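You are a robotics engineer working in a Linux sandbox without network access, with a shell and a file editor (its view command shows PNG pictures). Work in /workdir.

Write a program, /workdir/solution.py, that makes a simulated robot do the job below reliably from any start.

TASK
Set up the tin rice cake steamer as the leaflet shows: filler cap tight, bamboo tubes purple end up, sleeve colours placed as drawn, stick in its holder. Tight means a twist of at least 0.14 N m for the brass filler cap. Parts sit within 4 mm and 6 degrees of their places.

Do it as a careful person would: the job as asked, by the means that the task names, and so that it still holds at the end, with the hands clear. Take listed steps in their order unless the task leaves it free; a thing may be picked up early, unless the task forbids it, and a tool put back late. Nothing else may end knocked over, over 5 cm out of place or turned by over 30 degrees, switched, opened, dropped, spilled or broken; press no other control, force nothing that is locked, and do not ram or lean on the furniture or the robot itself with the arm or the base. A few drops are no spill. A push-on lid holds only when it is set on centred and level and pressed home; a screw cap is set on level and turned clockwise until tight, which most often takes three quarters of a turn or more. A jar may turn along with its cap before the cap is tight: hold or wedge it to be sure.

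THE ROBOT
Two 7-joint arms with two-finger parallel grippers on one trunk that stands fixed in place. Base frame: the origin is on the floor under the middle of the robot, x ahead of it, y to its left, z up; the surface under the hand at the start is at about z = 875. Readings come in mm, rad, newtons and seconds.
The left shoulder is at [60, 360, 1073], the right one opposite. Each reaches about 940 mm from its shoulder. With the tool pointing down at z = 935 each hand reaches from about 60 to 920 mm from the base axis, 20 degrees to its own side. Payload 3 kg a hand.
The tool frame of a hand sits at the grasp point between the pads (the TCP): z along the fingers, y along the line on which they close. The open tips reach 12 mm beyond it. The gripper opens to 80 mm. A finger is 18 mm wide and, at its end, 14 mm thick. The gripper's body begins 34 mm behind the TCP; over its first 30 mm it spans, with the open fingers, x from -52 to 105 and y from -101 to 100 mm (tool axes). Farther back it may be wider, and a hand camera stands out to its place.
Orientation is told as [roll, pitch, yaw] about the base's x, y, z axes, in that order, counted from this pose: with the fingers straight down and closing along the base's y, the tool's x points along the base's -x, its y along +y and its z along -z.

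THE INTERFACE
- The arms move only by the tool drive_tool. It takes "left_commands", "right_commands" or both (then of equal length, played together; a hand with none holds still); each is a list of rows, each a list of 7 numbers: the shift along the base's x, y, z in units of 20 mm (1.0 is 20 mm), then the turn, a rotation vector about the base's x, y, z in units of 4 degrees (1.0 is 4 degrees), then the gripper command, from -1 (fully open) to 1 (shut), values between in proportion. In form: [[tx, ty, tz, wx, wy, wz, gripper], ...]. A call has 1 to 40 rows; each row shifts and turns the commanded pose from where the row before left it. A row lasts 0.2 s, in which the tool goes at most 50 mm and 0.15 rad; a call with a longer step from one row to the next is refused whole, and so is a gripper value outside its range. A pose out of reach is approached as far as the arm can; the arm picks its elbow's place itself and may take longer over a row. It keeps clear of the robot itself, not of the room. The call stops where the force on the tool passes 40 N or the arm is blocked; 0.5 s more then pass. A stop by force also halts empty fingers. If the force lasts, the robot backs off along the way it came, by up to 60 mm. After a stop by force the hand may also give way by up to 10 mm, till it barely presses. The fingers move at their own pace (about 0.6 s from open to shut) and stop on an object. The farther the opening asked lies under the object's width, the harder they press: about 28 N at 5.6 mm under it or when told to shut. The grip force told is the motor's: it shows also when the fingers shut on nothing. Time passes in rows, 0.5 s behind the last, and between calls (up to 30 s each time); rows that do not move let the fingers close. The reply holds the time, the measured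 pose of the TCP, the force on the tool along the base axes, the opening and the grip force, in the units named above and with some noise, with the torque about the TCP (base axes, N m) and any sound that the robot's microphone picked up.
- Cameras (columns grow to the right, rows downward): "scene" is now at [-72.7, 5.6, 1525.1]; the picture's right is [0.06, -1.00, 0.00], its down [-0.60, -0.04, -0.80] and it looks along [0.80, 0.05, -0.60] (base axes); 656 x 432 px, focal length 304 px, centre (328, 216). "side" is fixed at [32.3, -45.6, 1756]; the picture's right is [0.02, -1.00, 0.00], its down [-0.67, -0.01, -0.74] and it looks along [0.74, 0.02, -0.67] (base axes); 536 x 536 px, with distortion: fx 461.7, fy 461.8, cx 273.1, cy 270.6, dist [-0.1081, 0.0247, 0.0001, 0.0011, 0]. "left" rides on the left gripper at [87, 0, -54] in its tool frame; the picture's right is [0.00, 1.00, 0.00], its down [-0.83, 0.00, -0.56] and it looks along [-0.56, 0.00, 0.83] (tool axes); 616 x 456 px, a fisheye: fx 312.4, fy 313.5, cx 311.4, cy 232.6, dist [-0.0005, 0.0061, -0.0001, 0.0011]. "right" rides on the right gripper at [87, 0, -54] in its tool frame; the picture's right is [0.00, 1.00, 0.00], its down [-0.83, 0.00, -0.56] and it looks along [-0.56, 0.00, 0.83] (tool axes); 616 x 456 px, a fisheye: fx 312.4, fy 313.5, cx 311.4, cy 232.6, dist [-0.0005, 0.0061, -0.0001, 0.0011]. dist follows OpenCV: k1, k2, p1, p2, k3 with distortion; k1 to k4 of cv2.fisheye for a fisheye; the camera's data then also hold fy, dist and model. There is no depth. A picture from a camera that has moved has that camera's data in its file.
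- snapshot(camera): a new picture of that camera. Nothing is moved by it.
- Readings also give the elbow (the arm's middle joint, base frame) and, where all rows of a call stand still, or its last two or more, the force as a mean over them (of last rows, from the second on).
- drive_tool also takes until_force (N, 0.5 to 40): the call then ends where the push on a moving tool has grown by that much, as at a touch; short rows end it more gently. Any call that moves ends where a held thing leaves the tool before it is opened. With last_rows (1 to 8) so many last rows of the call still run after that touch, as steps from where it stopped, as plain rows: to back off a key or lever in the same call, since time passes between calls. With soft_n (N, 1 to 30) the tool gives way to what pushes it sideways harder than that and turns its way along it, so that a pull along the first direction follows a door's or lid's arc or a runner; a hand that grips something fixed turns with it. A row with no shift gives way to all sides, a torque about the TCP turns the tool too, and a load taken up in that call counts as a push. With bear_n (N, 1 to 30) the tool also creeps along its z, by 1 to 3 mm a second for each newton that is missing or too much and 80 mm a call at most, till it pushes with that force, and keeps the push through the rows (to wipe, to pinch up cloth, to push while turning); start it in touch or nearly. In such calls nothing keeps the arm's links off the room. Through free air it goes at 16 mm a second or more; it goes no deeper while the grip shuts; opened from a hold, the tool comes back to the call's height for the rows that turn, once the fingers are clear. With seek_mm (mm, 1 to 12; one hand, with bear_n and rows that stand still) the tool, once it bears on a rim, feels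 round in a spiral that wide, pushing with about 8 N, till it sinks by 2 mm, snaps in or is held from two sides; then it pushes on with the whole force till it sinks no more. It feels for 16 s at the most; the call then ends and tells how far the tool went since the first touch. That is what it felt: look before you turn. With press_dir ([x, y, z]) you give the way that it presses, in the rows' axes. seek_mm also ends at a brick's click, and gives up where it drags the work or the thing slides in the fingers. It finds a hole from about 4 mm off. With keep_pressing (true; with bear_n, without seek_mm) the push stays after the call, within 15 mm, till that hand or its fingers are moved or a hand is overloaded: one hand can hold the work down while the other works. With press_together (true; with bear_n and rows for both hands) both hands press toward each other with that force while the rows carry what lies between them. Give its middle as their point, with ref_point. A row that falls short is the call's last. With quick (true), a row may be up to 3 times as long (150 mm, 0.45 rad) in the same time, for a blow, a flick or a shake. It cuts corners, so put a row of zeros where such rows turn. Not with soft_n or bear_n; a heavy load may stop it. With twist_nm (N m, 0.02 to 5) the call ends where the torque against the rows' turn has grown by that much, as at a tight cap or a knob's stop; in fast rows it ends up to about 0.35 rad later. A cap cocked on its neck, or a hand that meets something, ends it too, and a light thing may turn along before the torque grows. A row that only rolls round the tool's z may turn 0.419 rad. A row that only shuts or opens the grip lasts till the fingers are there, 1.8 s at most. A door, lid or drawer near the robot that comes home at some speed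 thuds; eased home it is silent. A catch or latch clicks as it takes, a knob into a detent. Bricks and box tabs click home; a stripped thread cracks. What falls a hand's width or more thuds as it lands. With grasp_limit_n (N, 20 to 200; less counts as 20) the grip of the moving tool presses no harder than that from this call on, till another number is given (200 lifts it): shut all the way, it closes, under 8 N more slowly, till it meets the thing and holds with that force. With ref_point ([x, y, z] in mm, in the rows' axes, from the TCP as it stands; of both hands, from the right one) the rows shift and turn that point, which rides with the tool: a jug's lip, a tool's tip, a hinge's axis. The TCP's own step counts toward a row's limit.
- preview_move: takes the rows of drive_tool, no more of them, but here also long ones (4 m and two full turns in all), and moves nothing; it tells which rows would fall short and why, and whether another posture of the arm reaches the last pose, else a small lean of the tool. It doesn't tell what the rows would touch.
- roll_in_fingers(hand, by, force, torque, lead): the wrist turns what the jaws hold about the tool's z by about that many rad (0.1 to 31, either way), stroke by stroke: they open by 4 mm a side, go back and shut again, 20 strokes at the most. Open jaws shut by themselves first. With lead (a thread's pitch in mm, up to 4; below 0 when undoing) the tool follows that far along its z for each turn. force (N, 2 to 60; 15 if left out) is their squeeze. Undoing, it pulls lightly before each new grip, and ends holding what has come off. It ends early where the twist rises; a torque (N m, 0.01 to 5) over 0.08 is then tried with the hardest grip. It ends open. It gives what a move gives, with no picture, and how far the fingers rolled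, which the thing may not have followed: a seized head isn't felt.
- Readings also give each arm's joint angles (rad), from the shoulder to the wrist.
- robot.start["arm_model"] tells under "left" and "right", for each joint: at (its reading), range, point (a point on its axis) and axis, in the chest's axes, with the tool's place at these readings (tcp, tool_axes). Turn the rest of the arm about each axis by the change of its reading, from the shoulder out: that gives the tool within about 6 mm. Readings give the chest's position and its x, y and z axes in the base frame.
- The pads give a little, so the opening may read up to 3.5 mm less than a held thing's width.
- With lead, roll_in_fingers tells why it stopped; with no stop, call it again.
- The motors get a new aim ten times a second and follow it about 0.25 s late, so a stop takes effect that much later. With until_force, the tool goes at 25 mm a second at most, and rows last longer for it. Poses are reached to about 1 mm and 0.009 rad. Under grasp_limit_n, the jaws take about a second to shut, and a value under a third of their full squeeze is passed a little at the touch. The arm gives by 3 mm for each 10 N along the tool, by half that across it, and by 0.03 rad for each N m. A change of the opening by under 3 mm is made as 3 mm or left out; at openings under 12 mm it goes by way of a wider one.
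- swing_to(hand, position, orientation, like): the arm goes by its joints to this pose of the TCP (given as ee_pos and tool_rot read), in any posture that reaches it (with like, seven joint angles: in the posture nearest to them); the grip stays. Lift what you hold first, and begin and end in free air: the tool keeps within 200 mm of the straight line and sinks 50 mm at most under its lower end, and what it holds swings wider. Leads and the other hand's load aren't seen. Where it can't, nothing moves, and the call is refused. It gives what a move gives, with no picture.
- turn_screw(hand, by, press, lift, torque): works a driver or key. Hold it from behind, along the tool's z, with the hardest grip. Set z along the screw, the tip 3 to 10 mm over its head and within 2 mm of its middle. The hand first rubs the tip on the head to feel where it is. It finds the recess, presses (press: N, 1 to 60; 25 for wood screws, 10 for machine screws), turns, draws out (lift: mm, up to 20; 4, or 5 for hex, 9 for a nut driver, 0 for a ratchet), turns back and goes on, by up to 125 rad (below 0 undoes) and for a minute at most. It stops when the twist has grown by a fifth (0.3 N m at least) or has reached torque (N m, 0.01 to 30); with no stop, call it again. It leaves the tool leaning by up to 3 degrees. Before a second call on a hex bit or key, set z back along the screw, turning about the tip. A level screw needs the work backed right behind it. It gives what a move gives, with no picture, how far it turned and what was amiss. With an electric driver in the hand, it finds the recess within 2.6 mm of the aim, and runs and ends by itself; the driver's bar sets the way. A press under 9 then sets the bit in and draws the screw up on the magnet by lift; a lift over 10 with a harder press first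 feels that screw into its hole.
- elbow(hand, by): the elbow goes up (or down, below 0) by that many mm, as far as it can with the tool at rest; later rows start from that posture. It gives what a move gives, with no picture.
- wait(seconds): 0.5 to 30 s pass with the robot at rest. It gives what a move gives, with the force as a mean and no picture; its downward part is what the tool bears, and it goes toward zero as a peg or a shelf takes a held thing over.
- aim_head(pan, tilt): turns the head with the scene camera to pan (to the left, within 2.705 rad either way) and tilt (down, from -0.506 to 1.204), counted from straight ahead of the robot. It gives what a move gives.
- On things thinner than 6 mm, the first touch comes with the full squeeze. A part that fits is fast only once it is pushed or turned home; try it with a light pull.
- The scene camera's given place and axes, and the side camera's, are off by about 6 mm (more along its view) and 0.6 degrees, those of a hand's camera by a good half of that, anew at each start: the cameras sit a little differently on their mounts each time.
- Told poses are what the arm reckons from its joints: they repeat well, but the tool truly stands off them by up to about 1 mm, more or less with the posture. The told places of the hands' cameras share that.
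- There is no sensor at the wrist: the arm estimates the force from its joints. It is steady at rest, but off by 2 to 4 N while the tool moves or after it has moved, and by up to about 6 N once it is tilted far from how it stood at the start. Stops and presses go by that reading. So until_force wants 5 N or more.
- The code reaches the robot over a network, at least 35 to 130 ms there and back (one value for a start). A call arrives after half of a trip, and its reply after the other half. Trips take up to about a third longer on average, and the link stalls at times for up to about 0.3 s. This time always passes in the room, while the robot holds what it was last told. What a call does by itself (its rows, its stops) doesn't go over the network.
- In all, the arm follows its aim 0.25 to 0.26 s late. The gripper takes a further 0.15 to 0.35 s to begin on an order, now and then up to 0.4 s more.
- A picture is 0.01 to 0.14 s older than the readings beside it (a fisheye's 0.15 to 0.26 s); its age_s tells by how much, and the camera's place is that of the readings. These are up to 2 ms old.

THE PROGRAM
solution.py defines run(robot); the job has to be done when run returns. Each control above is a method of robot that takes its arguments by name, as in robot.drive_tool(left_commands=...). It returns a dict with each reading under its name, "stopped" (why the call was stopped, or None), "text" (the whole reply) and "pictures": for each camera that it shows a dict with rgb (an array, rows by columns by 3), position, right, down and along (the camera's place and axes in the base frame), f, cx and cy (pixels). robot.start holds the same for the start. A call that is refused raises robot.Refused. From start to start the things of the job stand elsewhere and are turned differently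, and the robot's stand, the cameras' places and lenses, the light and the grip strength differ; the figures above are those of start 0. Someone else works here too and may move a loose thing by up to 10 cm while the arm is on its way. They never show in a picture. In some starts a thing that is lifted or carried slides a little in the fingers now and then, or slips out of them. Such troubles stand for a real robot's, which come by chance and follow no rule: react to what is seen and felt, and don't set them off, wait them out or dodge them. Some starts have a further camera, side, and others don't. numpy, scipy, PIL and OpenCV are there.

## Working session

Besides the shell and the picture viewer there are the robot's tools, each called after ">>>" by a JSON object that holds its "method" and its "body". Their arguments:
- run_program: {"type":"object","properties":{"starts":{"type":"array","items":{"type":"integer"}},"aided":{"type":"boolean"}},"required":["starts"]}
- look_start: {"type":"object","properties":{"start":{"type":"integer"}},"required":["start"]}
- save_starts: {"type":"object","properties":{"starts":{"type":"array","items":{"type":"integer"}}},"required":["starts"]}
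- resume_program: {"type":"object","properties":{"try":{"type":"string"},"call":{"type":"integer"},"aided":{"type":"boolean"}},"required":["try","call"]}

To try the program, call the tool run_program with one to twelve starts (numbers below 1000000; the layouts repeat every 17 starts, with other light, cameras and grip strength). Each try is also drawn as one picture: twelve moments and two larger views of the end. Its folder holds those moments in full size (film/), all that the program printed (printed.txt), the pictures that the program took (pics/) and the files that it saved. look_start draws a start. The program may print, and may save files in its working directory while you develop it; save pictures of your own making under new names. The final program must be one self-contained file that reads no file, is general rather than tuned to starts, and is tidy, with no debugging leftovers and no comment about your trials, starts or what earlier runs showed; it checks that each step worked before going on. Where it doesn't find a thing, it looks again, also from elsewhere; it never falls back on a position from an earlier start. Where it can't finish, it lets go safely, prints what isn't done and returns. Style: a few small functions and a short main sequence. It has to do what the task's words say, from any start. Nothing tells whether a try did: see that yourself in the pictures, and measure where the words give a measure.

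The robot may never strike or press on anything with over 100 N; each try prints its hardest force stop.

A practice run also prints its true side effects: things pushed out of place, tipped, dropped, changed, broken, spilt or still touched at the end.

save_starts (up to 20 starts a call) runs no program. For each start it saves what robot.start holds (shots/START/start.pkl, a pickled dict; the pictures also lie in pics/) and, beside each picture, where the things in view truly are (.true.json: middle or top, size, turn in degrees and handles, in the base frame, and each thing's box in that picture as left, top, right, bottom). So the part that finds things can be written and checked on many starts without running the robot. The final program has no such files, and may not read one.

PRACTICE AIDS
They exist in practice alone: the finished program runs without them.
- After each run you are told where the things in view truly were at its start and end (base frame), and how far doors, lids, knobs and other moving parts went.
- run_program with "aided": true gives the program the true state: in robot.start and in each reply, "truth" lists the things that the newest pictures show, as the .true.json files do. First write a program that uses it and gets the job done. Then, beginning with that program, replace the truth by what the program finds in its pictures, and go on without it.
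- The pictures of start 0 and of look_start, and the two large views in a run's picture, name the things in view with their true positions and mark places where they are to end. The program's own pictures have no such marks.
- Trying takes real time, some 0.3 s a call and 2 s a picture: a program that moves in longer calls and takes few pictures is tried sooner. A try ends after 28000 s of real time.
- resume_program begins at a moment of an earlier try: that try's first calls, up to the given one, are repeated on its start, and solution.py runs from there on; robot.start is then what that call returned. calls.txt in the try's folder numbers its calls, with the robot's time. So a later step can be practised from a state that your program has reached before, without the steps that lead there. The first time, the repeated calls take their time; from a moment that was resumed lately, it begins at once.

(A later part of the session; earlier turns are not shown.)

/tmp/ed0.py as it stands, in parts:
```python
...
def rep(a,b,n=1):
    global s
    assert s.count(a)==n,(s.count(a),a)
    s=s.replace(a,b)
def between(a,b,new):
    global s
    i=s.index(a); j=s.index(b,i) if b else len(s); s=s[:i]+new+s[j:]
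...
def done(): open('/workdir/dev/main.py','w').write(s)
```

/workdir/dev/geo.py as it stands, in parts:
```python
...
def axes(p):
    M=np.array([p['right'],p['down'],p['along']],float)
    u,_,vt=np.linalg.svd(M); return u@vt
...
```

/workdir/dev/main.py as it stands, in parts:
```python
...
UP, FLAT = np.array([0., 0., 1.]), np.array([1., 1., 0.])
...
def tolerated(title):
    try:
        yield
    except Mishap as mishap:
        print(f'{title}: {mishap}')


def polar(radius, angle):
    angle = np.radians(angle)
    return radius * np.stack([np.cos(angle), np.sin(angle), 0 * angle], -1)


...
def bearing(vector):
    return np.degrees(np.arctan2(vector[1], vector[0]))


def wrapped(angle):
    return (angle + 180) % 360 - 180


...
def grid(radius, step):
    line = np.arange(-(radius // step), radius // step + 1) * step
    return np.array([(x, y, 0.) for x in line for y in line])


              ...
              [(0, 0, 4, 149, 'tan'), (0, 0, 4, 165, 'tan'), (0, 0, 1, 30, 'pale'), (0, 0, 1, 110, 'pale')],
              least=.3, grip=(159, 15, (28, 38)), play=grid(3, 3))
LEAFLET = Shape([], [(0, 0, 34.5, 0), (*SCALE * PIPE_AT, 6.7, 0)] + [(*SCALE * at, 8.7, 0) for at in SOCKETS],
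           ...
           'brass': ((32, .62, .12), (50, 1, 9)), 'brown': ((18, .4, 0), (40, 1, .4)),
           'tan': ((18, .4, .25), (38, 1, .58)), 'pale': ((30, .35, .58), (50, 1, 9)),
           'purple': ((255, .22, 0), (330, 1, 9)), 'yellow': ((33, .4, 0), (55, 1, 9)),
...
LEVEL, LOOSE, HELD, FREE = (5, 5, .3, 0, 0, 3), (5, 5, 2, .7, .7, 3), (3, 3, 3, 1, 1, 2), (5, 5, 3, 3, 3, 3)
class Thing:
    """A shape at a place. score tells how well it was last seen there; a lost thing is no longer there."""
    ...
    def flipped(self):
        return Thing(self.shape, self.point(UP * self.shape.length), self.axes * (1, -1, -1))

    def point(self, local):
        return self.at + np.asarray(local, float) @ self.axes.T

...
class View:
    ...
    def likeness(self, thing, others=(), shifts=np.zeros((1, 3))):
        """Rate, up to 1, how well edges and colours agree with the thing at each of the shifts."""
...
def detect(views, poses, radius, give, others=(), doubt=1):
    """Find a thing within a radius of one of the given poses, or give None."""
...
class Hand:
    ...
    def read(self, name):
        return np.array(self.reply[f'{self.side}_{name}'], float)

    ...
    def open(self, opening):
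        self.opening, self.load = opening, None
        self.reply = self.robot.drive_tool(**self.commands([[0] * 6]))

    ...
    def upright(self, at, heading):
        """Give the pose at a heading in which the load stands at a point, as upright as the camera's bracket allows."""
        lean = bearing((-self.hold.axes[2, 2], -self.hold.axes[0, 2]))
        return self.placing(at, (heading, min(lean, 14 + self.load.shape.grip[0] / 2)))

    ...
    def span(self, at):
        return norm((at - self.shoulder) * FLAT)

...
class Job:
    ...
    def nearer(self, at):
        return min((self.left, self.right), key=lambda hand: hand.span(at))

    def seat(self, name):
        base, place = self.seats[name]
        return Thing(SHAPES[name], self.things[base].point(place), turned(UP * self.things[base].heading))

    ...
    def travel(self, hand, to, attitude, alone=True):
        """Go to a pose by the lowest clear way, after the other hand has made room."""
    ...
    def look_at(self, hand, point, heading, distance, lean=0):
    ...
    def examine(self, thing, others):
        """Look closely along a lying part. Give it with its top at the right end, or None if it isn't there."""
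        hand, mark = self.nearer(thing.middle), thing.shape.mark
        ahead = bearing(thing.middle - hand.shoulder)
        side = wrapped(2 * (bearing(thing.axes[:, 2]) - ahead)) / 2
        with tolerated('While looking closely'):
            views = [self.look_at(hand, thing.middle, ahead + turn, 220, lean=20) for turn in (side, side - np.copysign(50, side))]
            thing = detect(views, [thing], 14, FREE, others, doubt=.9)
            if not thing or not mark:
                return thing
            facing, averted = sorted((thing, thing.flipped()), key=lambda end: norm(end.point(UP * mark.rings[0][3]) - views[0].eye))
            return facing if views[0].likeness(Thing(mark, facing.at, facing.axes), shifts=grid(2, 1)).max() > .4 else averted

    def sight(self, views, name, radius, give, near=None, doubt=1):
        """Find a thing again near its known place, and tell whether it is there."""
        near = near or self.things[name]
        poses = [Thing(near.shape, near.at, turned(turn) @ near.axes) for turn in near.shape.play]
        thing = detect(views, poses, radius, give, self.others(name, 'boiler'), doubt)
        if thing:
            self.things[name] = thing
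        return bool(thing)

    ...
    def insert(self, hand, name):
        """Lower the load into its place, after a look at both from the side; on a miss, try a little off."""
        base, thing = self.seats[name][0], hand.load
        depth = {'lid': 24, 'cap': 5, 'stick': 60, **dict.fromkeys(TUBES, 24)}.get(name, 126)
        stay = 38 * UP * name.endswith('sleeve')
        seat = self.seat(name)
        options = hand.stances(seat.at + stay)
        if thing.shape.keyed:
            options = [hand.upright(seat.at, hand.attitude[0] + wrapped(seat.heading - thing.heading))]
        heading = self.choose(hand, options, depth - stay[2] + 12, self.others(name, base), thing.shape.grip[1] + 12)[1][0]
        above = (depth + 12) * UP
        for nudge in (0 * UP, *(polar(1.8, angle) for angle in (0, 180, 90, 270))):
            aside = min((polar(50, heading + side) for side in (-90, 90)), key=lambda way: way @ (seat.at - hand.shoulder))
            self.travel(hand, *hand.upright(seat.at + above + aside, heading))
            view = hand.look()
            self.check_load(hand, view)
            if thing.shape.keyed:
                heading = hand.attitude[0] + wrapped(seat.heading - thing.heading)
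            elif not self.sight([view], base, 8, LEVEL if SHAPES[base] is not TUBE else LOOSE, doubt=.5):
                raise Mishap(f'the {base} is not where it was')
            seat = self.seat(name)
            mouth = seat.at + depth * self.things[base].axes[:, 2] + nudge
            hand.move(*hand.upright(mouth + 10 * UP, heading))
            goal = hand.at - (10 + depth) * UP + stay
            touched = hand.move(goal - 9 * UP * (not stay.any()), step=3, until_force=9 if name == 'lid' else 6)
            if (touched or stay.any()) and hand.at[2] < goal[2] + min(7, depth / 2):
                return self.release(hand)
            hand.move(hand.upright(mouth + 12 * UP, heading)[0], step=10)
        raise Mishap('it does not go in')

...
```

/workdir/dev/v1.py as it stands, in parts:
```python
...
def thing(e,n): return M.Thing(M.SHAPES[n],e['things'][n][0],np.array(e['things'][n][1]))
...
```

View /tmp/v.png

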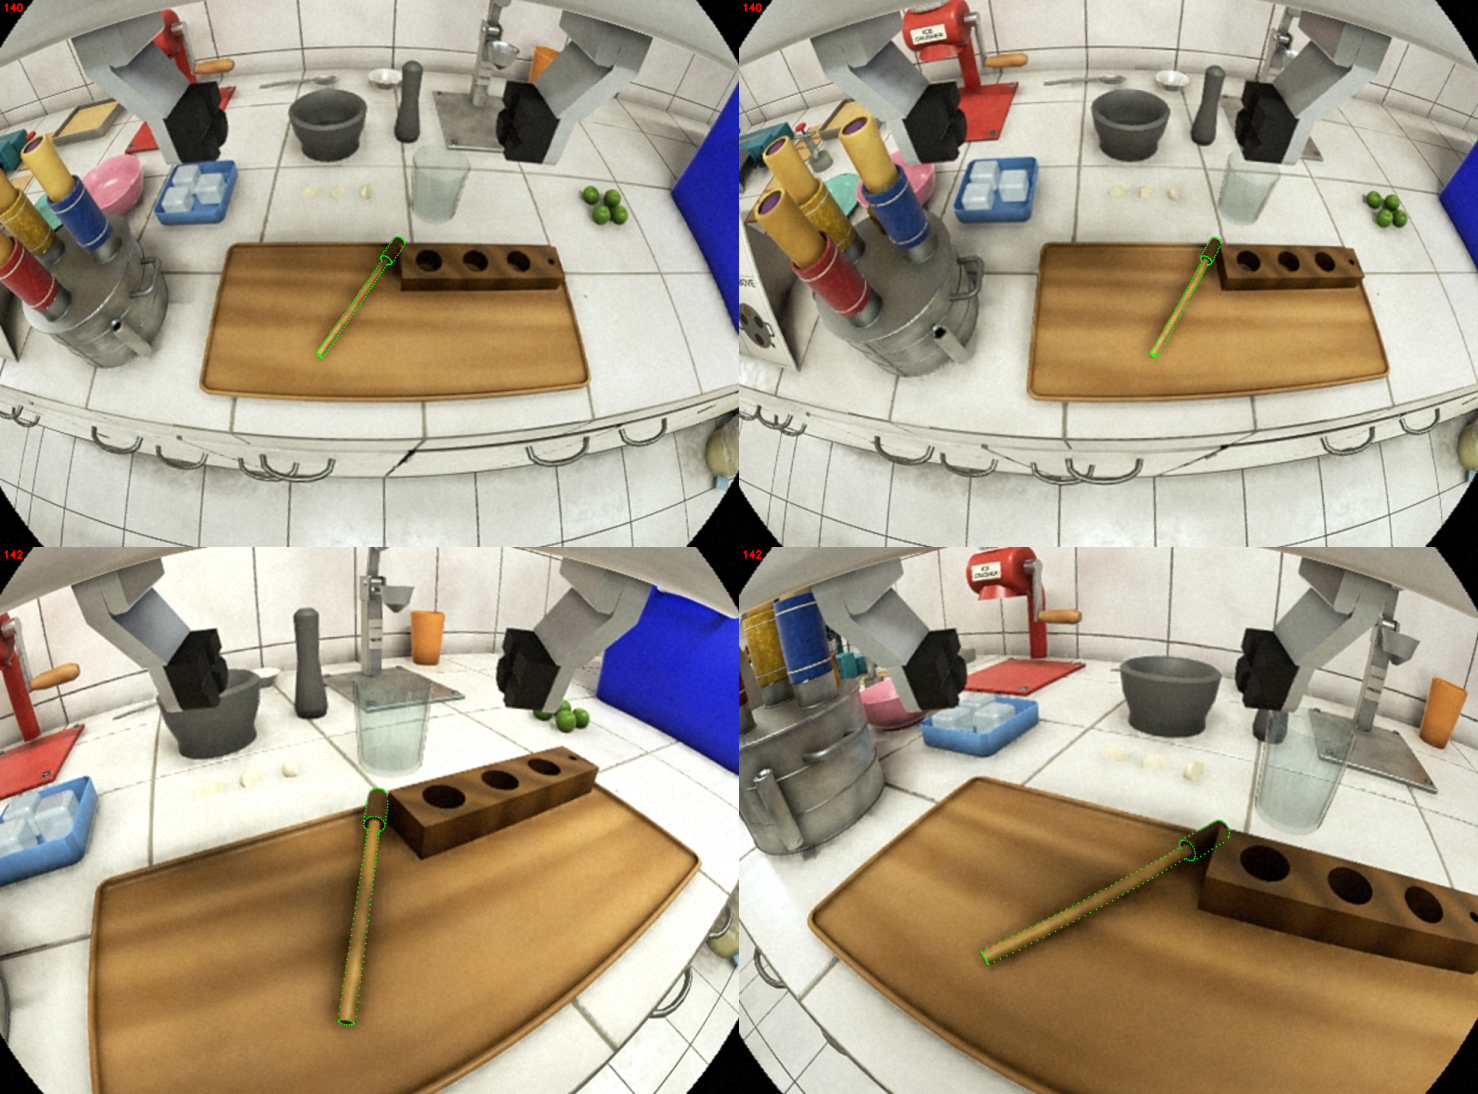

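```bash
cd /workdir; cat > /tmp/e.py <<'E'
exec(open('/workdir/dev/ed0.py').read())
rep("'tan': ((18, .4, .25), (38, 1, .58))","'tan': ((18, .4, 0), (38, 1, .58))")
rep("least=.3, grip=(159","least=.35, grip=(159")
between('''        hand, mark = self.nearer(thing.middle), thing.shape.mark
''','''    def sight(self''','''        mark = thing.shape.mark
        for hand in sorted((self.left, self.right), key=lambda hand: hand.span(thing.middle)):
            ahead = bearing(thing.middle - hand.shoulder)
            side = wrapped(2 * (bearing(thing.axes[:, 2]) - ahead)) / 2
            with tolerated('While looking closely'):
                views = [self.look_at(hand, thing.middle, ahead + turn, 220, lean=20) for turn in (side, side - np.copysign(50, side))]
                found = detect(views, [thing], 14, FREE, others, doubt=.9)
                if found and mark:
                    near, far = sorted((found, found.flipped()), key=lambda end: norm(end.point(UP * mark.rings[0][3]) - views[0].eye))
                    return near if views[0].likeness(Thing(mark, near.at, near.axes), shifts=grid(2, 1)).max() > .4 else far
                if found:
                    return found

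''')
rep('''            self.travel(hand, *hand.upright(seat.at + above + aside, heading))
''','''            self.travel(hand, *hand.upright(seat.at + above + (polar(190, heading) if name == 'lid' else aside), heading))
''')
done()
E
cat dev/ed0.py; dev/py /tmp/e.py; grep -n "def examine" -A18 dev/main.py
```

```text
s=open('/workdir/dev/main.py').read()
def rep(a,b,n=1):
    global s
    assert s.count(a)==n,(s.count(a),a)
    s=s.replace(a,b)
def between(a,b,new):
    global s
    i=s.index(a); j=s.index(b,i) if b else len(s); s=s[:i]+new+s[j:]
import atexit,sys
def done(): open('/workdir/dev/main.py','w').write(s)
597:    def examine(self, thing, others):
598-        """Look closely along a lying part. Give it with its top at the right end, or None if it isn't there."""
599-        mark = thing.shape.mark
600-        for hand in sorted((self.left, self.right), key=lambda hand: hand.span(thing.middle)):
601-            ahead = bearing(thing.middle - hand.shoulder)
602-            side = wrapped(2 * (bearing(thing.axes[:, 2]) - ahead)) / 2
603-            with tolerated('While looking closely'):
604-                views = [self.look_at(hand, thing.middle, ahead + turn, 220, lean=20) for turn in (side, side - np.copysign(50, side))]
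605-                found = detect(views, [thing], 14, FREE, others, doubt=.9)
606-                if found and mark:
607-                    near, far = sorted((found, found.flipped()), key=lambda end: norm(end.point(UP * mark.rings[0][3]) - views[0].eye))
608-                    return near if views[0].likeness(Thing(mark, near.at, near.axes), shifts=grid(2, 1)).max() > .4 else far
609-                if found:
610-                    return found
611-
612-    def sight(self, views, name, radius, give, near=None, doubt=1):
613-        """Find a thing again near its known place, and tell whether it is there."""
614-        near = near or self.things[name]
615-        poses = [Thing(near.shape, near.at, turned(turn) @ near.axes) for turn in near.shape.play]
```

```bash
cd /workdir; for d in runs/02[5-9]_* runs/03*; do [ -f $d/out.txt ] && grep -H "the held thing" $d/out.txt | sed 's/runs.//; s/.out.txt:   STOP//; s/F \[.*\] w/w/; s/(.*//' ; done; cat runs/02[5-9]_*/out.txt runs/03*/out.txt | grep -c "by pick"
```

```text
026_start13 right pick [ 651.2 -373.5  951.5] to [ 651.5 -373.4  953.3] [68.6 23.9] w 0.0 stopped in row 4 
026_start13 left pick [654.8 -47.1 989.7] to [654.4 -47.5 990.4] [-34.1  20.1] w 26.1 stopped in row 5 
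026_start13 left pick [655.9 -46.2 989.3] to [656.4 -47.3 990.1] [-34.4  19.9] w 24.0 stopped in row 7 
026_start4 right pick [ 684.4 -228.1  989.3] to [ 683.9 -228.6  990.1] [-18.   20.1] w 29.3 stopped in row 7 
026_start6 right travel [ 631.  -307.2 1038.4] to [ 631.  -306.5 1038.3] [65.5 24.3] w 0.0 stopped in row 5 
026_start8 left pick [640.4  10.6 951.7] to [639.9  10.3 952. ] [-54.1  10.1] w 7.9 stopped in row 5 
026_start8 left travel [ 641.     9.2 1011.9] to [ 640.    10.1 1012.1] [-53.8  10.1] w 0.0 stopped in row 4 
026_start8 right pick [ 736.8 -110.1 1058.4] to [ 737.4 -109.8 1058.1] [-49.9  20. ] w 0.0 stopped in row 7 
026_start8 right pick [632.6 -83.9 989.6] to [633.3 -83.8 990.1] [-44.   20.1] w 29.2 stopped in row 6 
026_start8 right travel [ 655.4   40.8 1025.4] to [ 656.    54.2 1025. ] [35.2 20. ] w 0.0 stopped in row 8 
029_start13 left travel [ 571.6  163.3 1030.7] to [ 558.4  213.2 1035. ] [-84.5  10.4] w 0.0 stopped in row 9 
031_start12 left pick [660.4   0.3 954. ] to [661.5  -0.3 953.4] [-40.6  12.2] w 0.0 stopped in row 7 
031_start12 right pick [646.2   0.3 943.4] to [645.3   0.6 942.9] [150.4 -47.6] w 0.0 stopped in row 7 
032_start13 right pick [ 651.1 -372.5  953.6] to [ 651.4 -372.5  953. ] [68.9 24. ] w 0.0 stopped in row 5 
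032_start13 right pick [ 638.4 -190.7  990.2] to [ 638.8 -190.8  990.6] [-43.2  19.8] w 25.9 stopped in row 6 
032_start9 right travel [ 624.7 -369.  1038.2] to [ 625.2 -368.  1048.3] [69.2 24.1] w 0.0 stopped in row 4 
462
```

```bash
cd /workdir; dev/build; cat > dev/sum <<'E'
#!/bin/sh
# dev/sum RUN : mishaps per start
for d in /workdir/runs/$1_*; do echo "== $(basename $d) lidtries $(sed -n '/STEP put on the lid/,/STEP put on the cap/p' $d/out.txt | grep -c 'STOP left insert') inserts $(grep -c 'LOAD' $d/out.txt) torque $(grep TORQUE $d/out.txt | awk '{printf "%s ", $2}')"; grep -v "^ \|^STEP" $d/out.txt | cut -c1-110 | uniq -c | head -${2:-8}; done
E
chmod +x dev/sum
```

```text
965 dev/main.py
```

>>> {"method": "run_program", "body": {"starts": [31,32,33,19,25,30,21,35,27,28], "aided": true}}

```text
start 31: the program ran to its end; ended at 916 s after 511 calls; force stops 0; side effects: none; picture: runs/034_start31/film.png
truly, at the start (base frame, mm): tin steamer boiler middle [761.0, 152.0, 935.0], turned -89.0 degrees; tin nozzle lid middle [732.0, -108.0, 898.0], turned -57.0 degrees; bamboo tube middle [781.0, -261.0, 956.0], turned -92.0 degrees; cloth grip sleeve middle [677.0, -293.0, 916.0], turned -92.0 degrees; bamboo tube middle [779.0, -317.0, 956.0], turned -92.0 degrees; cloth grip sleeve middle [674.0, -357.0, 916.0], turned -92.0 degrees; bamboo tube middle [777.0, -372.0, 956.0], turned -92.0 degrees; cloth grip sleeve middle [679.0, -229.0, 916.0], turned -92.0 degrees; push stick middle [773.0, -419.0, 969.0], turned -92.0 degrees; brass filler cap middle [675.0, -411.0, 897.0], turned -92.0 degrees
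truly, at the end (base frame, mm): tin steamer boiler middle [763.0, 150.0, 935.0], turned -89.0 degrees; tin nozzle lid middle [763.0, 150.0, 990.0], turned -89.0 degrees; bamboo tube middle [783.0, 195.0, 1058.0], turned 4.0 degrees; cloth grip sleeve middle [713.0, 150.0, 1042.0], turned -60.0 degrees; bamboo tube middle [784.0, 105.0, 1058.0], turned 13.0 degrees; cloth grip sleeve middle [783.0, 104.0, 1042.0], turned -135.0 degrees; bamboo tube middle [713.0, 150.0, 1058.0], turned 9.0 degrees; cloth grip sleeve middle [783.0, 195.0, 1042.0], turned -58.0 degrees; push stick middle [703.0, 76.0, 986.0], turned -51.0 degrees; brass filler cap middle [818.0, 151.0, 1000.0], turned -95.0 degrees; steamer leaflet middle [746.0, 521.0, 1008.0], turned -89.0 degrees; steamer parts tray middle [727.0, -226.0, 892.0], turned -92.0 degrees
truly, parts that move: bowl cabinet left drawer slides from 0 (shut) to 328 (open) mm: 0 at the start, 0 to 0 on the way, 0 at the end; bowl cabinet right drawer slides from 0 (shut) to 328 (open) mm: 0 at the start, 0 to 0 on the way, 0 at the end; ice crusher lid turns from 0 (shut) to 110 (open) degrees: -0 at the start, -0 to -0 on the way, -0 at the end
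['The steamer is set up.'] The steamer is set up.

start 32: the program ran to its end; ended at 2338 s after 944 calls; force stops 0; side effects: none; picture: runs/034_start32/film.png
truly, at the start (base frame, mm): tin steamer boiler middle [667.0, 195.0, 935.0], turned -94.0 degrees; tin nozzle lid middle [695.0, -56.0, 898.0], turned -54.0 degrees; bamboo tube middle [754.0, -206.0, 956.0], turned -89.0 degrees; cloth grip sleeve middle [652.0, -244.0, 916.0], turned -89.0 degrees; bamboo tube middle [756.0, -262.0, 956.0], turned -89.0 degrees; cloth grip sleeve middle [654.0, -308.0, 916.0], turned -89.0 degrees; bamboo tube middle [757.0, -318.0, 956.0], turned -89.0 degrees; cloth grip sleeve middle [651.0, -180.0, 916.0], turned -89.0 degrees; push stick middle [756.0, -364.0, 969.0], turned -89.0 degrees; brass filler cap middle [658.0, -362.0, 897.0], turned -89.0 degrees
truly, at the end (base frame, mm): tin steamer boiler middle [667.0, 195.0, 935.0], turned -95.0 degrees; tin nozzle lid middle [666.0, 194.0, 990.0], turned -95.0 degrees; bamboo tube middle [691.0, 238.0, 1058.0], turned 9.0 degrees; cloth grip sleeve middle [616.0, 198.0, 1042.0], turned -58.0 degrees; bamboo tube middle [683.0, 147.0, 1058.0], turned 25.0 degrees; cloth grip sleeve middle [683.0, 147.0, 1042.0], turned 33.0 degrees; bamboo tube middle [616.0, 199.0, 1058.0], turned 22.0 degrees; cloth grip sleeve middle [691.0, 238.0, 1042.0], turned -46.0 degrees; push stick middle [635.0, -349.0, 889.0], turned -112.0 degrees; brass filler cap middle [721.0, 190.0, 1000.0], turned 177.0 degrees; steamer leaflet middle [690.0, 568.0, 1008.0], turned -88.0 degrees; steamer parts tray middle [699.0, -174.0, 892.0], turned -89.0 degrees
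truly, parts that move: bowl cabinet left drawer slides from 0 (shut) to 328 (open) mm: 0 at the start, 0 to 0 on the way, 0 at the end; bowl cabinet right drawer slides from 0 (shut) to 328 (open) mm: 0 at the start, 0 to 0 on the way, 0 at the end
['put in the stick: it is no longer there', 'put in the stick: cannot find the stick', 'put in the stick: cannot find the stick', 'put in the stick: cannot find the stick', 'put in the stick: cannot find the stick', 'Not done: put in the stick, and all that follows it.'] Not done: put in the stick, and all that follows it.

start 33: the program ran to its end; ended at 1096 s after 617 calls; force stops 0; side effects: none; picture: runs/034_start33/film.png
truly, at the start (base frame, mm): tin steamer boiler middle [703.0, 236.0, 935.0], turned -87.0 degrees; tin nozzle lid middle [690.0, -12.0, 898.0], turned -55.0 degrees; bamboo tube middle [745.0, -163.0, 956.0], turned -90.0 degrees; cloth grip sleeve middle [642.0, -199.0, 916.0], turned -90.0 degrees; bamboo tube middle [745.0, -219.0, 956.0], turned -90.0 degrees; cloth grip sleeve middle [642.0, -263.0, 916.0], turned -90.0 degrees; bamboo tube middle [745.0, -275.0, 956.0], turned -90.0 degrees; cloth grip sleeve middle [642.0, -135.0, 916.0], turned -90.0 degrees; push stick middle [743.0, -321.0, 969.0], turned -90.0 degrees; brass filler cap middle [645.0, -317.0, 897.0], turned -90.0 degrees; steamer parts tray middle [690.0, -130.0, 892.0], turned -90.0 degrees
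truly, at the end (base frame, mm): tin steamer boiler middle [704.0, 234.0, 935.0], turned -89.0 degrees; tin nozzle lid middle [704.0, 233.0, 990.0], turned -88.0 degrees; bamboo tube middle [723.0, 279.0, 1058.0], turned 8.0 degrees; cloth grip sleeve middle [653.0, 232.0, 1042.0], turned -65.0 degrees; bamboo tube middle [726.0, 189.0, 1058.0], turned 25.0 degrees; cloth grip sleeve middle [726.0, 188.0, 1042.0], turned -72.0 degrees; bamboo tube middle [654.0, 232.0, 1058.0], turned 21.0 degrees; cloth grip sleeve middle [723.0, 279.0, 1042.0], turned -57.0 degrees; push stick middle [646.0, 161.0, 987.0], turned -52.0 degrees; brass filler cap middle [759.0, 235.0, 1000.0], turned 166.0 degrees; steamer leaflet middle [691.0, 600.0, 1008.0], turned -92.0 degrees; steamer parts tray middle [690.0, -130.0, 892.0], turned -90.0 degrees
truly, parts that move: bowl cabinet left drawer slides from 0 (shut) to 328 (open) mm: 0 at the start, 0 to 0 on the way, 0 at the end; bowl cabinet right drawer slides from 0 (shut) to 328 (open) mm: 0 at the start, 0 to 0 on the way, 0 at the end; ice crusher lid turns from 0 (shut) to 110 (open) degrees: -0 at the start, -0 to -0 on the way, -0 at the end
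['put on the lid: it does not go in', 'put on the lid: it does not go in', 'tighten the cap: the holder is not where it was', 'tighten the cap: the holder is not where it was', 'The steamer is set up.'] The steamer is set up.

start 19: the program ran to its end; ended at 875 s after 486 calls; force stops 0; side effects: none; picture: runs/034_start19/film.png
truly, at the start (base frame, mm): tin steamer boiler middle [662.0, 239.0, 935.0], turned -90.0 degrees; tin nozzle lid middle [688.0, -7.0, 898.0], turned -53.0 degrees; bamboo tube middle [748.0, -157.0, 956.0], turned -88.0 degrees; cloth grip sleeve middle [647.0, -196.0, 916.0], turned -88.0 degrees; bamboo tube middle [750.0, -213.0, 956.0], turned -88.0 degrees; cloth grip sleeve middle [649.0, -260.0, 916.0], turned -88.0 degrees; bamboo tube middle [752.0, -269.0, 956.0], turned -88.0 degrees; cloth grip sleeve middle [644.0, -132.0, 916.0], turned -88.0 degrees; push stick middle [752.0, -315.0, 969.0], turned -88.0 degrees; brass filler cap middle [653.0, -314.0, 897.0], turned -88.0 degrees; steamer parts tray middle [692.0, -125.0, 892.0], turned -88.0 degrees
truly, at the end (base frame, mm): tin steamer boiler middle [662.0, 239.0, 935.0], turned -92.0 degrees; tin nozzle lid middle [663.0, 238.0, 990.0], turned -92.0 degrees; bamboo tube middle [685.0, 283.0, 1058.0], turned 11.0 degrees; cloth grip sleeve middle [613.0, 239.0, 1042.0], turned -45.0 degrees; bamboo tube middle [683.0, 192.0, 1058.0], turned 26.0 degrees; cloth grip sleeve middle [682.0, 191.0, 1042.0], turned 59.0 degrees; bamboo tube middle [613.0, 239.0, 1058.0], turned 23.0 degrees; cloth grip sleeve middle [685.0, 283.0, 1042.0], turned -35.0 degrees; push stick middle [600.0, 169.0, 987.0], turned -48.0 degrees; brass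 filler cap middle [717.0, 237.0, 1000.0], turned -173.0 degrees; steamer leaflet middle [682.0, 610.0, 1008.0], turned -93.0 degrees; steamer parts tray middle [692.0, -125.0, 892.0], turned -88.0 degrees
truly, parts that move: bowl cabinet left drawer slides from 0 (shut) to 328 (open) mm: 0 at the start, 0 to 0 on the way, 0 at the end; bowl cabinet right drawer slides from 0 (shut) to 328 (open) mm: 0 at the start, 0 to 0 on the way, 0 at the end; ice crusher lid turns from 0 (shut) to 110 (open) degrees: -0 at the start, -0 to -0 on the way, -0 at the end
['The steamer is set up.'] The steamer is set up.

start 25: the program ran to its end; ended at 2581 s after 961 calls; force stops 0; side effects: none; picture: runs/034_start25/film.png
truly, at the start (base frame, mm): tin steamer boiler middle [688.0, 307.0, 935.0], turned -89.0 degrees; tin nozzle lid middle [679.0, 39.0, 898.0], turned -54.0 degrees; bamboo tube middle [738.0, -111.0, 956.0], turned -89.0 degrees; cloth grip sleeve middle [636.0, -149.0, 916.0], turned -89.0 degrees; bamboo tube middle [739.0, -167.0, 956.0], turned -89.0 degrees; cloth grip sleeve middle [637.0, -213.0, 916.0], turned -89.0 degrees; bamboo tube middle [740.0, -223.0, 956.0], turned -89.0 degrees; cloth grip sleeve middle [634.0, -85.0, 916.0], turned -89.0 degrees; push stick middle [740.0, -269.0, 969.0], turned -89.0 degrees; brass filler cap middle [641.0, -267.0, 897.0], turned -89.0 degrees; steamer parts tray middle [682.0, -79.0, 892.0], turned -89.0 degrees
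truly, at the end (base frame, mm): tin steamer boiler middle [689.0, 307.0, 935.0], turned -90.0 degrees; tin nozzle lid middle [688.0, 307.0, 990.0], turned -90.0 degrees; bamboo tube middle [709.0, 352.0, 1058.0], turned 22.0 degrees; cloth grip sleeve middle [638.0, 307.0, 1042.0], turned -51.0 degrees; bamboo tube middle [709.0, 261.0, 1058.0], turned 18.0 degrees; cloth grip sleeve middle [710.0, 262.0, 1042.0], turned -61.0 degrees; bamboo tube middle [638.0, 307.0, 1058.0], turned 27.0 degrees; cloth grip sleeve middle [708.0, 352.0, 1042.0], turned -54.0 degrees; push stick middle [812.0, -243.0, 901.0], turned -61.0 degrees; brass filler cap middle [744.0, 307.0, 1000.0], turned 179.0 degrees; steamer leaflet middle [698.0, 658.0, 1008.0], turned -90.0 degrees
truly, parts that move: bowl cabinet left drawer slides from 0 (shut) to 328 (open) mm: 0 at the start, 0 to 0 on the way, 0 at the end; bowl cabinet right drawer slides from 0 (shut) to 328 (open) mm: 0 at the start, 0 to 0 on the way, 0 at the end; ice crusher lid turns from 0 (shut) to 110 (open) degrees: -0 at the start, -0 to -0 on the way, -0 at the end
['put in the stick: cannot find the stick', 'While looking closely: the left hand cannot look there', 'put in the stick: cannot find the stick', 'While looking closely: the left hand cannot look there', 'put in the stick: cannot find the stick', 'Not done: put in the stick, and all that follows it.'] POSTURE right [0.948, -0.494, -0.796] [0.106, -0.318, -0.129] [ 520.4 -379.7 1210.1] [0. 0.]

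start 30: the program ran to its end; ended at 856 s after 485 calls; force stops 0; side effects: none; picture: runs/034_start30/film.png
truly, at the start (base frame, mm): tin steamer boiler middle [659.0, 211.0, 935.0], turned -91.0 degrees; tin nozzle lid middle [681.0, -65.0, 898.0], turned -52.0 degrees; bamboo tube middle [744.0, -212.0, 956.0], turned -87.0 degrees; cloth grip sleeve middle [643.0, -254.0, 916.0], turned -87.0 degrees; bamboo tube middle [747.0, -268.0, 956.0], turned -87.0 degrees; cloth grip sleeve middle [646.0, -318.0, 916.0], turned -87.0 degrees; bamboo tube middle [750.0, -324.0, 956.0], turned -87.0 degrees; cloth grip sleeve middle [639.0, -190.0, 916.0], turned -87.0 degrees; push stick middle [751.0, -371.0, 969.0], turned -87.0 degrees; brass filler cap middle [652.0, -372.0, 897.0], turned -87.0 degrees; steamer parts tray middle [687.0, -182.0, 892.0], turned -87.0 degrees
truly, at the end (base frame, mm): tin steamer boiler middle [658.0, 210.0, 935.0], turned -93.0 degrees; tin nozzle lid middle [658.0, 210.0, 990.0], turned -92.0 degrees; bamboo tube middle [680.0, 255.0, 1058.0], turned 13.0 degrees; cloth grip sleeve middle [609.0, 211.0, 1042.0], turned -50.0 degrees; bamboo tube middle [678.0, 164.0, 1058.0], turned 20.0 degrees; cloth grip sleeve middle [678.0, 163.0, 1042.0], turned -76.0 degrees; bamboo tube middle [608.0, 211.0, 1058.0], turned 17.0 degrees; cloth grip sleeve middle [680.0, 255.0, 1042.0], turned -52.0 degrees; push stick middle [592.0, 139.0, 986.0], turned -43.0 degrees; brass filler cap middle [713.0, 207.0, 1000.0], turned 2.0 degrees; steamer leaflet middle [690.0, 550.0, 1008.0], turned -90.0 degrees; steamer parts tray middle [687.0, -182.0, 892.0], turned -87.0 degrees
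truly, parts that move: bowl cabinet left drawer slides from 0 (shut) to 328 (open) mm: 0 at the start, 0 to 0 on the way, 0 at the end; bowl cabinet right drawer slides from 0 (shut) to 328 (open) mm: 0 at the start, 0 to 0 on the way, 0 at the end
['The steamer is set up.'] The steamer is set up.

start 21: the program ran to its end; ended at 840 s after 474 calls; force stops 0; side effects: none; picture: runs/034_start21/film.png
truly, at the start (base frame, mm): tin steamer boiler middle [670.0, 188.0, 935.0], turned -83.0 degrees; tin nozzle lid middle [688.0, -63.0, 898.0], turned -58.0 degrees; bamboo tube middle [736.0, -216.0, 956.0], turned -93.0 degrees; cloth grip sleeve middle [631.0, -247.0, 916.0], turned -93.0 degrees; bamboo tube middle [733.0, -272.0, 956.0], turned -93.0 degrees; cloth grip sleeve middle [628.0, -311.0, 916.0], turned -93.0 degrees; bamboo tube middle [730.0, -328.0, 956.0], turned -93.0 degrees; cloth grip sleeve middle [634.0, -183.0, 916.0], turned -93.0 degrees; push stick middle [726.0, -374.0, 969.0], turned -93.0 degrees; brass filler cap middle [628.0, -365.0, 897.0], turned -93.0 degrees; ice block middle [861.0, 138.0, 896.0], turned -180.0 degrees; ice block middle [885.0, 90.0, 896.0], turned -180.0 degrees; ice tub middle [885.0, 115.0, 890.0], turned -180.0 degrees; ice block middle [909.0, 138.0, 896.0], turned -180.0 degrees; melamine bowl middle [885.0, 275.0, 903.0], turned -180.0 degrees; garlic clove middle [890.0, -60.0, 882.0], turned -90.0 degrees
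truly, at the end (base frame, mm): tin steamer boiler middle [670.0, 188.0, 935.0], turned -85.0 degrees; tin nozzle lid middle [670.0, 188.0, 990.0], turned -85.0 degrees; bamboo tube middle [687.0, 234.0, 1058.0], turned 5.0 degrees; cloth grip sleeve middle [620.0, 184.0, 1042.0], turned -50.0 degrees; bamboo tube middle [695.0, 145.0, 1058.0], turned -27.0 degrees; cloth grip sleeve middle [695.0, 145.0, 1042.0], turned -45.0 degrees; bamboo tube middle [620.0, 184.0, 1058.0], turned 18.0 degrees; cloth grip sleeve middle [688.0, 234.0, 1042.0], turned -30.0 degrees; push stick middle [615.0, 109.0, 986.0], turned -51.0 degrees; brass filler cap middle [725.0, 193.0, 1000.0], turned -162.0 degrees; steamer leaflet middle [678.0, 578.0, 1008.0], turned -87.0 degrees; steamer parts tray middle [682.0, -181.0, 892.0], turned -93.0 degrees
truly, parts that move: bowl cabinet left drawer slides from 0 (shut) to 328 (open) mm: 0 at the start, 0 to 0 on the way, 0 at the end; bowl cabinet right drawer slides from 0 (shut) to 328 (open) mm: 0 at the start, 0 to 0 on the way, 0 at the end
['The steamer is set up.'] The steamer is set up.

start 35: the program ran to its end; ended at 957 s after 533 calls; force stops 0; side effects: none; picture: runs/034_start35/film.png
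truly, at the start (base frame, mm): tin steamer boiler middle [737.0, 242.0, 935.0], turned -86.0 degrees; tin nozzle lid middle [742.0, -6.0, 898.0], turned -54.0 degrees; bamboo tube middle [801.0, -156.0, 956.0], turned -89.0 degrees; cloth grip sleeve middle [698.0, -195.0, 916.0], turned -89.0 degrees; bamboo tube middle [802.0, -212.0, 956.0], turned -89.0 degrees; cloth grip sleeve middle [700.0, -259.0, 916.0], turned -89.0 degrees; bamboo tube middle [803.0, -268.0, 956.0], turned -89.0 degrees; cloth grip sleeve middle [697.0, -131.0, 916.0], turned -89.0 degrees; push stick middle [802.0, -314.0, 969.0], turned -89.0 degrees; brass filler cap middle [704.0, -312.0, 897.0], turned -89.0 degrees; steamer parts tray middle [745.0, -124.0, 892.0], turned -89.0 degrees
truly, at the end (base frame, mm): tin steamer boiler middle [737.0, 242.0, 935.0], turned -87.0 degrees; tin nozzle lid middle [736.0, 242.0, 990.0], turned -86.0 degrees; bamboo tube middle [754.0, 289.0, 1058.0], turned 7.0 degrees; cloth grip sleeve middle [685.0, 239.0, 1042.0], turned -36.0 degrees; bamboo tube middle [761.0, 199.0, 1058.0], turned 31.0 degrees; cloth grip sleeve middle [761.0, 198.0, 1042.0], turned -146.0 degrees; bamboo tube middle [686.0, 239.0, 1058.0], turned 21.0 degrees; cloth grip sleeve middle [754.0, 289.0, 1042.0], turned -56.0 degrees; push stick middle [681.0, 164.0, 987.0], turned -52.0 degrees; brass filler cap middle [791.0, 245.0, 1000.0], turned 166.0 degrees; steamer leaflet middle [727.0, 605.0, 1008.0], turned -91.0 degrees
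truly, parts that move: bowl cabinet left drawer slides from 0 (shut) to 328 (open) mm: 0 at the start, 0 to 0 on the way, 0 at the end; baking cabinet right drawer slides from 0 (shut) to 328 (open) mm: 0 at the start, 0 to 0 on the way, 0 at the end; bowl cabinet right drawer slides from 0 (shut) to 328 (open) mm: 0 at the start, 0 to 0 on the way, 0 at the end; ice crusher lid turns from 0 (shut) to 110 (open) degrees: -0 at the start, -0 to -0 on the way, -0 at the end
['put in the right tube: it slipped out of the fingers', 'The steamer is set up.'] The steamer is set up.

start 27: the program ran to its end; ended at 2656 s after 1001 calls; force stops 0; side effects: none; picture: runs/034_start27/film.png
truly, at the start (base frame, mm): tin steamer boiler middle [682.0, 203.0, 935.0], turned -95.0 degrees; tin nozzle lid middle [686.0, -53.0, 898.0], turned -57.0 degrees; bamboo tube middle [736.0, -206.0, 956.0], turned -92.0 degrees; cloth grip sleeve middle [632.0, -239.0, 916.0], turned -92.0 degrees; bamboo tube middle [735.0, -262.0, 956.0], turned -92.0 degrees; cloth grip sleeve middle [630.0, -303.0, 916.0], turned -92.0 degrees; bamboo tube middle [733.0, -318.0, 956.0], turned -92.0 degrees; cloth grip sleeve middle [634.0, -175.0, 916.0], turned -92.0 degrees; push stick middle [729.0, -364.0, 969.0], turned -92.0 degrees; brass filler cap middle [632.0, -357.0, 897.0], turned -92.0 degrees; steamer parts tray middle [682.0, -171.0, 892.0], turned -92.0 degrees; ice block middle [861.0, 138.0, 896.0], turned -180.0 degrees; ice block middle [885.0, 90.0, 896.0], turned -180.0 degrees; ice tub middle [885.0, 115.0, 890.0], turned -180.0 degrees; ice block middle [909.0, 138.0, 896.0], turned -180.0 degrees
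truly, at the end (base frame, mm): tin steamer boiler middle [683.0, 202.0, 935.0], turned -97.0 degrees; tin nozzle lid middle [683.0, 202.0, 990.0], turned -98.0 degrees; bamboo tube middle [710.0, 244.0, 1058.0], turned 16.0 degrees; cloth grip sleeve middle [632.0, 209.0, 1042.0], turned -47.0 degrees; bamboo tube middle [697.0, 154.0, 1058.0], turned 13.0 degrees; cloth grip sleeve middle [698.0, 154.0, 1042.0], turned -73.0 degrees; bamboo tube middle [633.0, 209.0, 1058.0], turned 21.0 degrees; cloth grip sleeve middle [710.0, 244.0, 1042.0], turned -52.0 degrees; push stick middle [810.0, -370.0, 901.0], turned -91.0 degrees; brass filler cap middle [737.0, 195.0, 1000.0], turned -176.0 degrees; steamer leaflet middle [678.0, 562.0, 1008.0], turned -86.0 degrees; steamer parts tray middle [683.0, -171.0, 892.0], turned -92.0 degrees
truly, parts that move: bowl cabinet left drawer slides from 0 (shut) to 328 (open) mm: 0 at the start, 0 to 0 on the way, 0 at the end; bowl cabinet right drawer slides from 0 (shut) to 328 (open) mm: 0 at the start, 0 to 0 on the way, 0 at the end; ice crusher lid turns from 0 (shut) to 110 (open) degrees: -0 at the start, -0 to -0 on the way, -0 at the end
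['put in the stick: cannot find the stick', 'While looking closely: the left hand cannot look there', 'put in the stick: cannot find the stick', 'While looking closely: the left hand cannot look there', 'put in the stick: cannot find the stick', 'Not done: put in the stick, and all that follows it.'] POSTURE left [0.885, -0.466, -0.749] [-0.119, -0.321, 0.065] [ 519.8  380.  1209.3] [-0.2  0.3]

start 28: the program ran to its end; ended at 2682 s after 1006 calls; force stops 0; side effects: none; picture: runs/034_start28/film.png
truly, at the start (base frame, mm): tin steamer boiler middle [679.0, 196.0, 935.0], turned -96.0 degrees; tin nozzle lid middle [690.0, -62.0, 898.0], turned -55.0 degrees; bamboo tube middle [745.0, -213.0, 956.0], turned -90.0 degrees; cloth grip sleeve middle [642.0, -249.0, 916.0], turned -90.0 degrees; bamboo tube middle [745.0, -269.0, 956.0], turned -90.0 degrees; cloth grip sleeve middle [642.0, -313.0, 916.0], turned -90.0 degrees; bamboo tube middle [745.0, -325.0, 956.0], turned -90.0 degrees; cloth grip sleeve middle [642.0, -185.0, 916.0], turned -90.0 degrees; push stick middle [743.0, -371.0, 969.0], turned -90.0 degrees; brass filler cap middle [645.0, -367.0, 897.0], turned -90.0 degrees; steamer parts tray middle [690.0, -180.0, 892.0], turned -90.0 degrees; ice block middle [861.0, 138.0, 896.0], turned -180.0 degrees; ice block middle [885.0, 90.0, 896.0], turned -180.0 degrees
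truly, at the end (base frame, mm): tin steamer boiler middle [680.0, 195.0, 935.0], turned -98.0 degrees; tin nozzle lid middle [680.0, 196.0, 990.0], turned -100.0 degrees; bamboo tube middle [708.0, 238.0, 1058.0], turned 8.0 degrees; cloth grip sleeve middle [630.0, 205.0, 1042.0], turned -55.0 degrees; bamboo tube middle [693.0, 148.0, 1058.0], turned 13.0 degrees; cloth grip sleeve middle [693.0, 148.0, 1042.0], turned -5.0 degrees; bamboo tube middle [631.0, 205.0, 1058.0], turned 13.0 degrees; cloth grip sleeve middle [708.0, 238.0, 1042.0], turned 14.0 degrees; push stick middle [826.0, -373.0, 901.0], turned -98.0 degrees; brass filler cap middle [734.0, 188.0, 1000.0], turned 160.0 degrees; steamer leaflet middle [677.0, 545.0, 1008.0], turned -89.0 degrees; steamer parts tray middle [690.0, -180.0, 892.0], turned -90.0 degrees
truly, parts that move: bowl cabinet left drawer slides from 0 (shut) to 328 (open) mm: 0 at the start, 0 to 0 on the way, 0 at the end; bowl cabinet right drawer slides from 0 (shut) to 328 (open) mm: 0 at the start, 0 to 0 on the way, 0 at the end; ice crusher lid turns from 0 (shut) to 110 (open) degrees: -0 at the start, -0 to -0 on the way, -0 at the end
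['While looking closely: the left hand cannot look there', 'put in the stick: cannot find the stick', 'While looking closely: the left arm did not get through', 'While looking closely: the left hand cannot look there', 'put in the stick: cannot find the stick', 'Not done: put in the stick, and all that follows it.'] Not done: put in the stick, and all that follows it.
```

```bash
cd /workdir; for s in 32 25 27 28; do echo == $s; sed -n '/STEP put in the stick/,$p' runs/034_start$s/out.txt | grep -v "POSTURE\|SHORT .* travel\|  MISHAP\|SEE lid" | head -9 | cut -c1-170; done
```

```text
== 32
STEP put in the stick 810.0 cpu 55
   SEE stick #84 right r8 0.71 by refresh [ 769.6 -361.9  878.4] d[14.  -2.1  0. ] tilt 3.7 ERR [ 6.1  1.3 -2.3] tt 0 0.2s
   CHOOSE right [ 753.9 -361.2 1037.4] [-0.1 28. ] room 109.1 stretch 545
   SEE stick #85 right r14 0.75 by pick [ 768.  -363.   880.8] d[12.4 -3.2  2.4] tilt 3.6 ERR [4.5 0.9 0.1] tt 0 0.2s
   LOAD stick #86 right 0.67 tcp in thing [  1.3  -0.1 159. ] tilt 0.5 w 15.4 ERR [-0.6  1.1 -0. ] tt 0
   CHOOSE right [ 598.4  126.7 1058. ] [42.2 27.5] room 28.2 stretch 587
   LOAD stick #87 right 0.63 tcp in thing [  3.2  -0.8 157.4] tilt 3.8 w 15.4 ERR [2.2 2.5 1. ] tt 1
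   SEE holder #87 right r8 0.66 by insert [596.6 127.9 959. ] d[-0.4  1.6 -0. ] tilt 0.0  0.0s
   SHORT right insert [ 599.   127.9 1125.6] to [ 599.9  129.1 1126.4] [42.3 23.5] F [1.1 0.3 1.5] w 15.4  [0.056, 0.431, 0.806, 1.621, -0.424, 0.827, 0.241]
== 25
STEP put in the stick 840.1 cpu 52
   SEE stick #84 right r8 0.74 by refresh [ 749.5 -267.5  881.1] d[9.7 0.  0. ] tilt 3.4 ERR [3.4 1.1 0.4] tt 0 0.2s
   CHOOSE right [ 738.8 -268.3 1040.1] [ 7.7 28. ] room 111.8 stretch 537
   SEE stick #85 right r14 0.77 by pick [ 748.9 -266.7  881.2] d[9.1 0.9 0.1] tilt 3.3 ERR [2.9 1.7 0.5] tt 0 0.3s
   LOAD stick #86 right 0.76 tcp in thing [  4.8  -1.1 157.3] tilt 7.5 w 15.1 ERR [3.  1.6 2.1] tt 0
   CHOOSE right [ 631.5  234.1 1056.3] [46.2 20.5] room 20.2 stretch 704
   LOAD stick #87 right 0.14 tcp in thing [  9.8  -1.4 155.1] tilt 4.6 w 15.1 ERR [0.6 3.6 3.7] tt 7
   SEE holder #87 right r8 0.63 by insert [625.2 233.6 959. ] d[-2.4  2.4 -0. ] tilt 0.0  0.0s
   SHORT right insert [ 625.4  242.5 1125. ] to [ 632.6  240.1 1124.1] [45.5 16.8] F [-0.5 -2.3  0.3] w 15.1  [0.773, 0.946, 0.134, 0.567, -0.127, 1.34, 0.054]
== 27
STEP put in the stick 894.2 cpu 56
   SEE stick #88 right r8 0.75 by refresh [ 740.4 -362.9  881.1] d[10.9 -0.5  0. ] tilt 3.7 ERR [3.8 0.3 0.4] tt 0 0.2s
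   CHOOSE right [ 727.6 -363.8 1040.1] [-0.3 28. ] room 111.8 stretch 521
   SEE stick #89 right r14 0.79 by pick [ 740.1 -363.4  881.2] d[10.7 -1.   0.1] tilt 3.6 ERR [3.5 0.4 0.5] tt 0 0.3s
   LOAD stick #90 right 0.72 tcp in thing [  2.4   0.3 158.9] tilt 6.3 w 15.1 ERR [4.4 0.2 0.7] tt 0
   CHOOSE right [ 612.6  138.6 1057.9] [42.1 21.7] room 22.4 stretch 625
   LOAD stick #91 right 0.68 tcp in thing [  7.9  -0.2 156.2] tilt 0.4 w 15.1 ERR [-0.8  0.9  2.1] tt 6
   SEE holder #91 right r8 0.69 by insert [610.4 135.6 959. ] d[-0.2 -1.6 -0. ] tilt 0.0  0.0s
   LOAD stick #92 right 0.21 tcp in thing [  9.9   0.3 155.7] tilt 3.9 w 15.1 ERR [-1.   0.2  1.8] tt 12
== 28
STEP put in the stick 900.2 cpu 56
   SEE stick #91 right r8 0.77 by refresh [ 753.4 -369.9  880.9] d[13.4  3.4  0. ] tilt 3.5 ERR [3.1 0.6 0.3] tt 0 0.2s
   CHOOSE right [ 738.7 -374.3 1039.9] [-1.2 28. ] room 111.6 stretch 531
   SEE stick #92 right r14 0.77 by pick [ 753.2 -369.9  880.9] d[13.2  3.4  0. ] tilt 3.5 ERR [2.9 0.8 0.3] tt 0 0.3s
   LOAD stick #93 right 0.67 tcp in thing [  1.4   0.6 158.7] tilt 3.6 w 15.3 ERR [1.6 0.2 0.5] tt 0
   CHOOSE right [ 607.8  134.4 1057.7] [42.1 24.4] room 26.1 stretch 609
   LOAD stick #94 right 0.64 tcp in thing [  1.9  -0.8 157.8] tilt 0.8 w 15.3 ERR [2.1 2.4 0.4] tt 3
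   SEE holder #94 right r8 0.68 by insert [606.8 130.1 959. ] d[ 0.2 -3.6 -0. ] tilt 0.0  0.0s
   STOP right insert [ 607.7  130.8 1118.1] to [ 608.5  131.1 1047.8] [42.5 23.5] F [ 0.9  1.7 -1.5] w 15.3 stopped in row 6 (right hand): the force on t 
```

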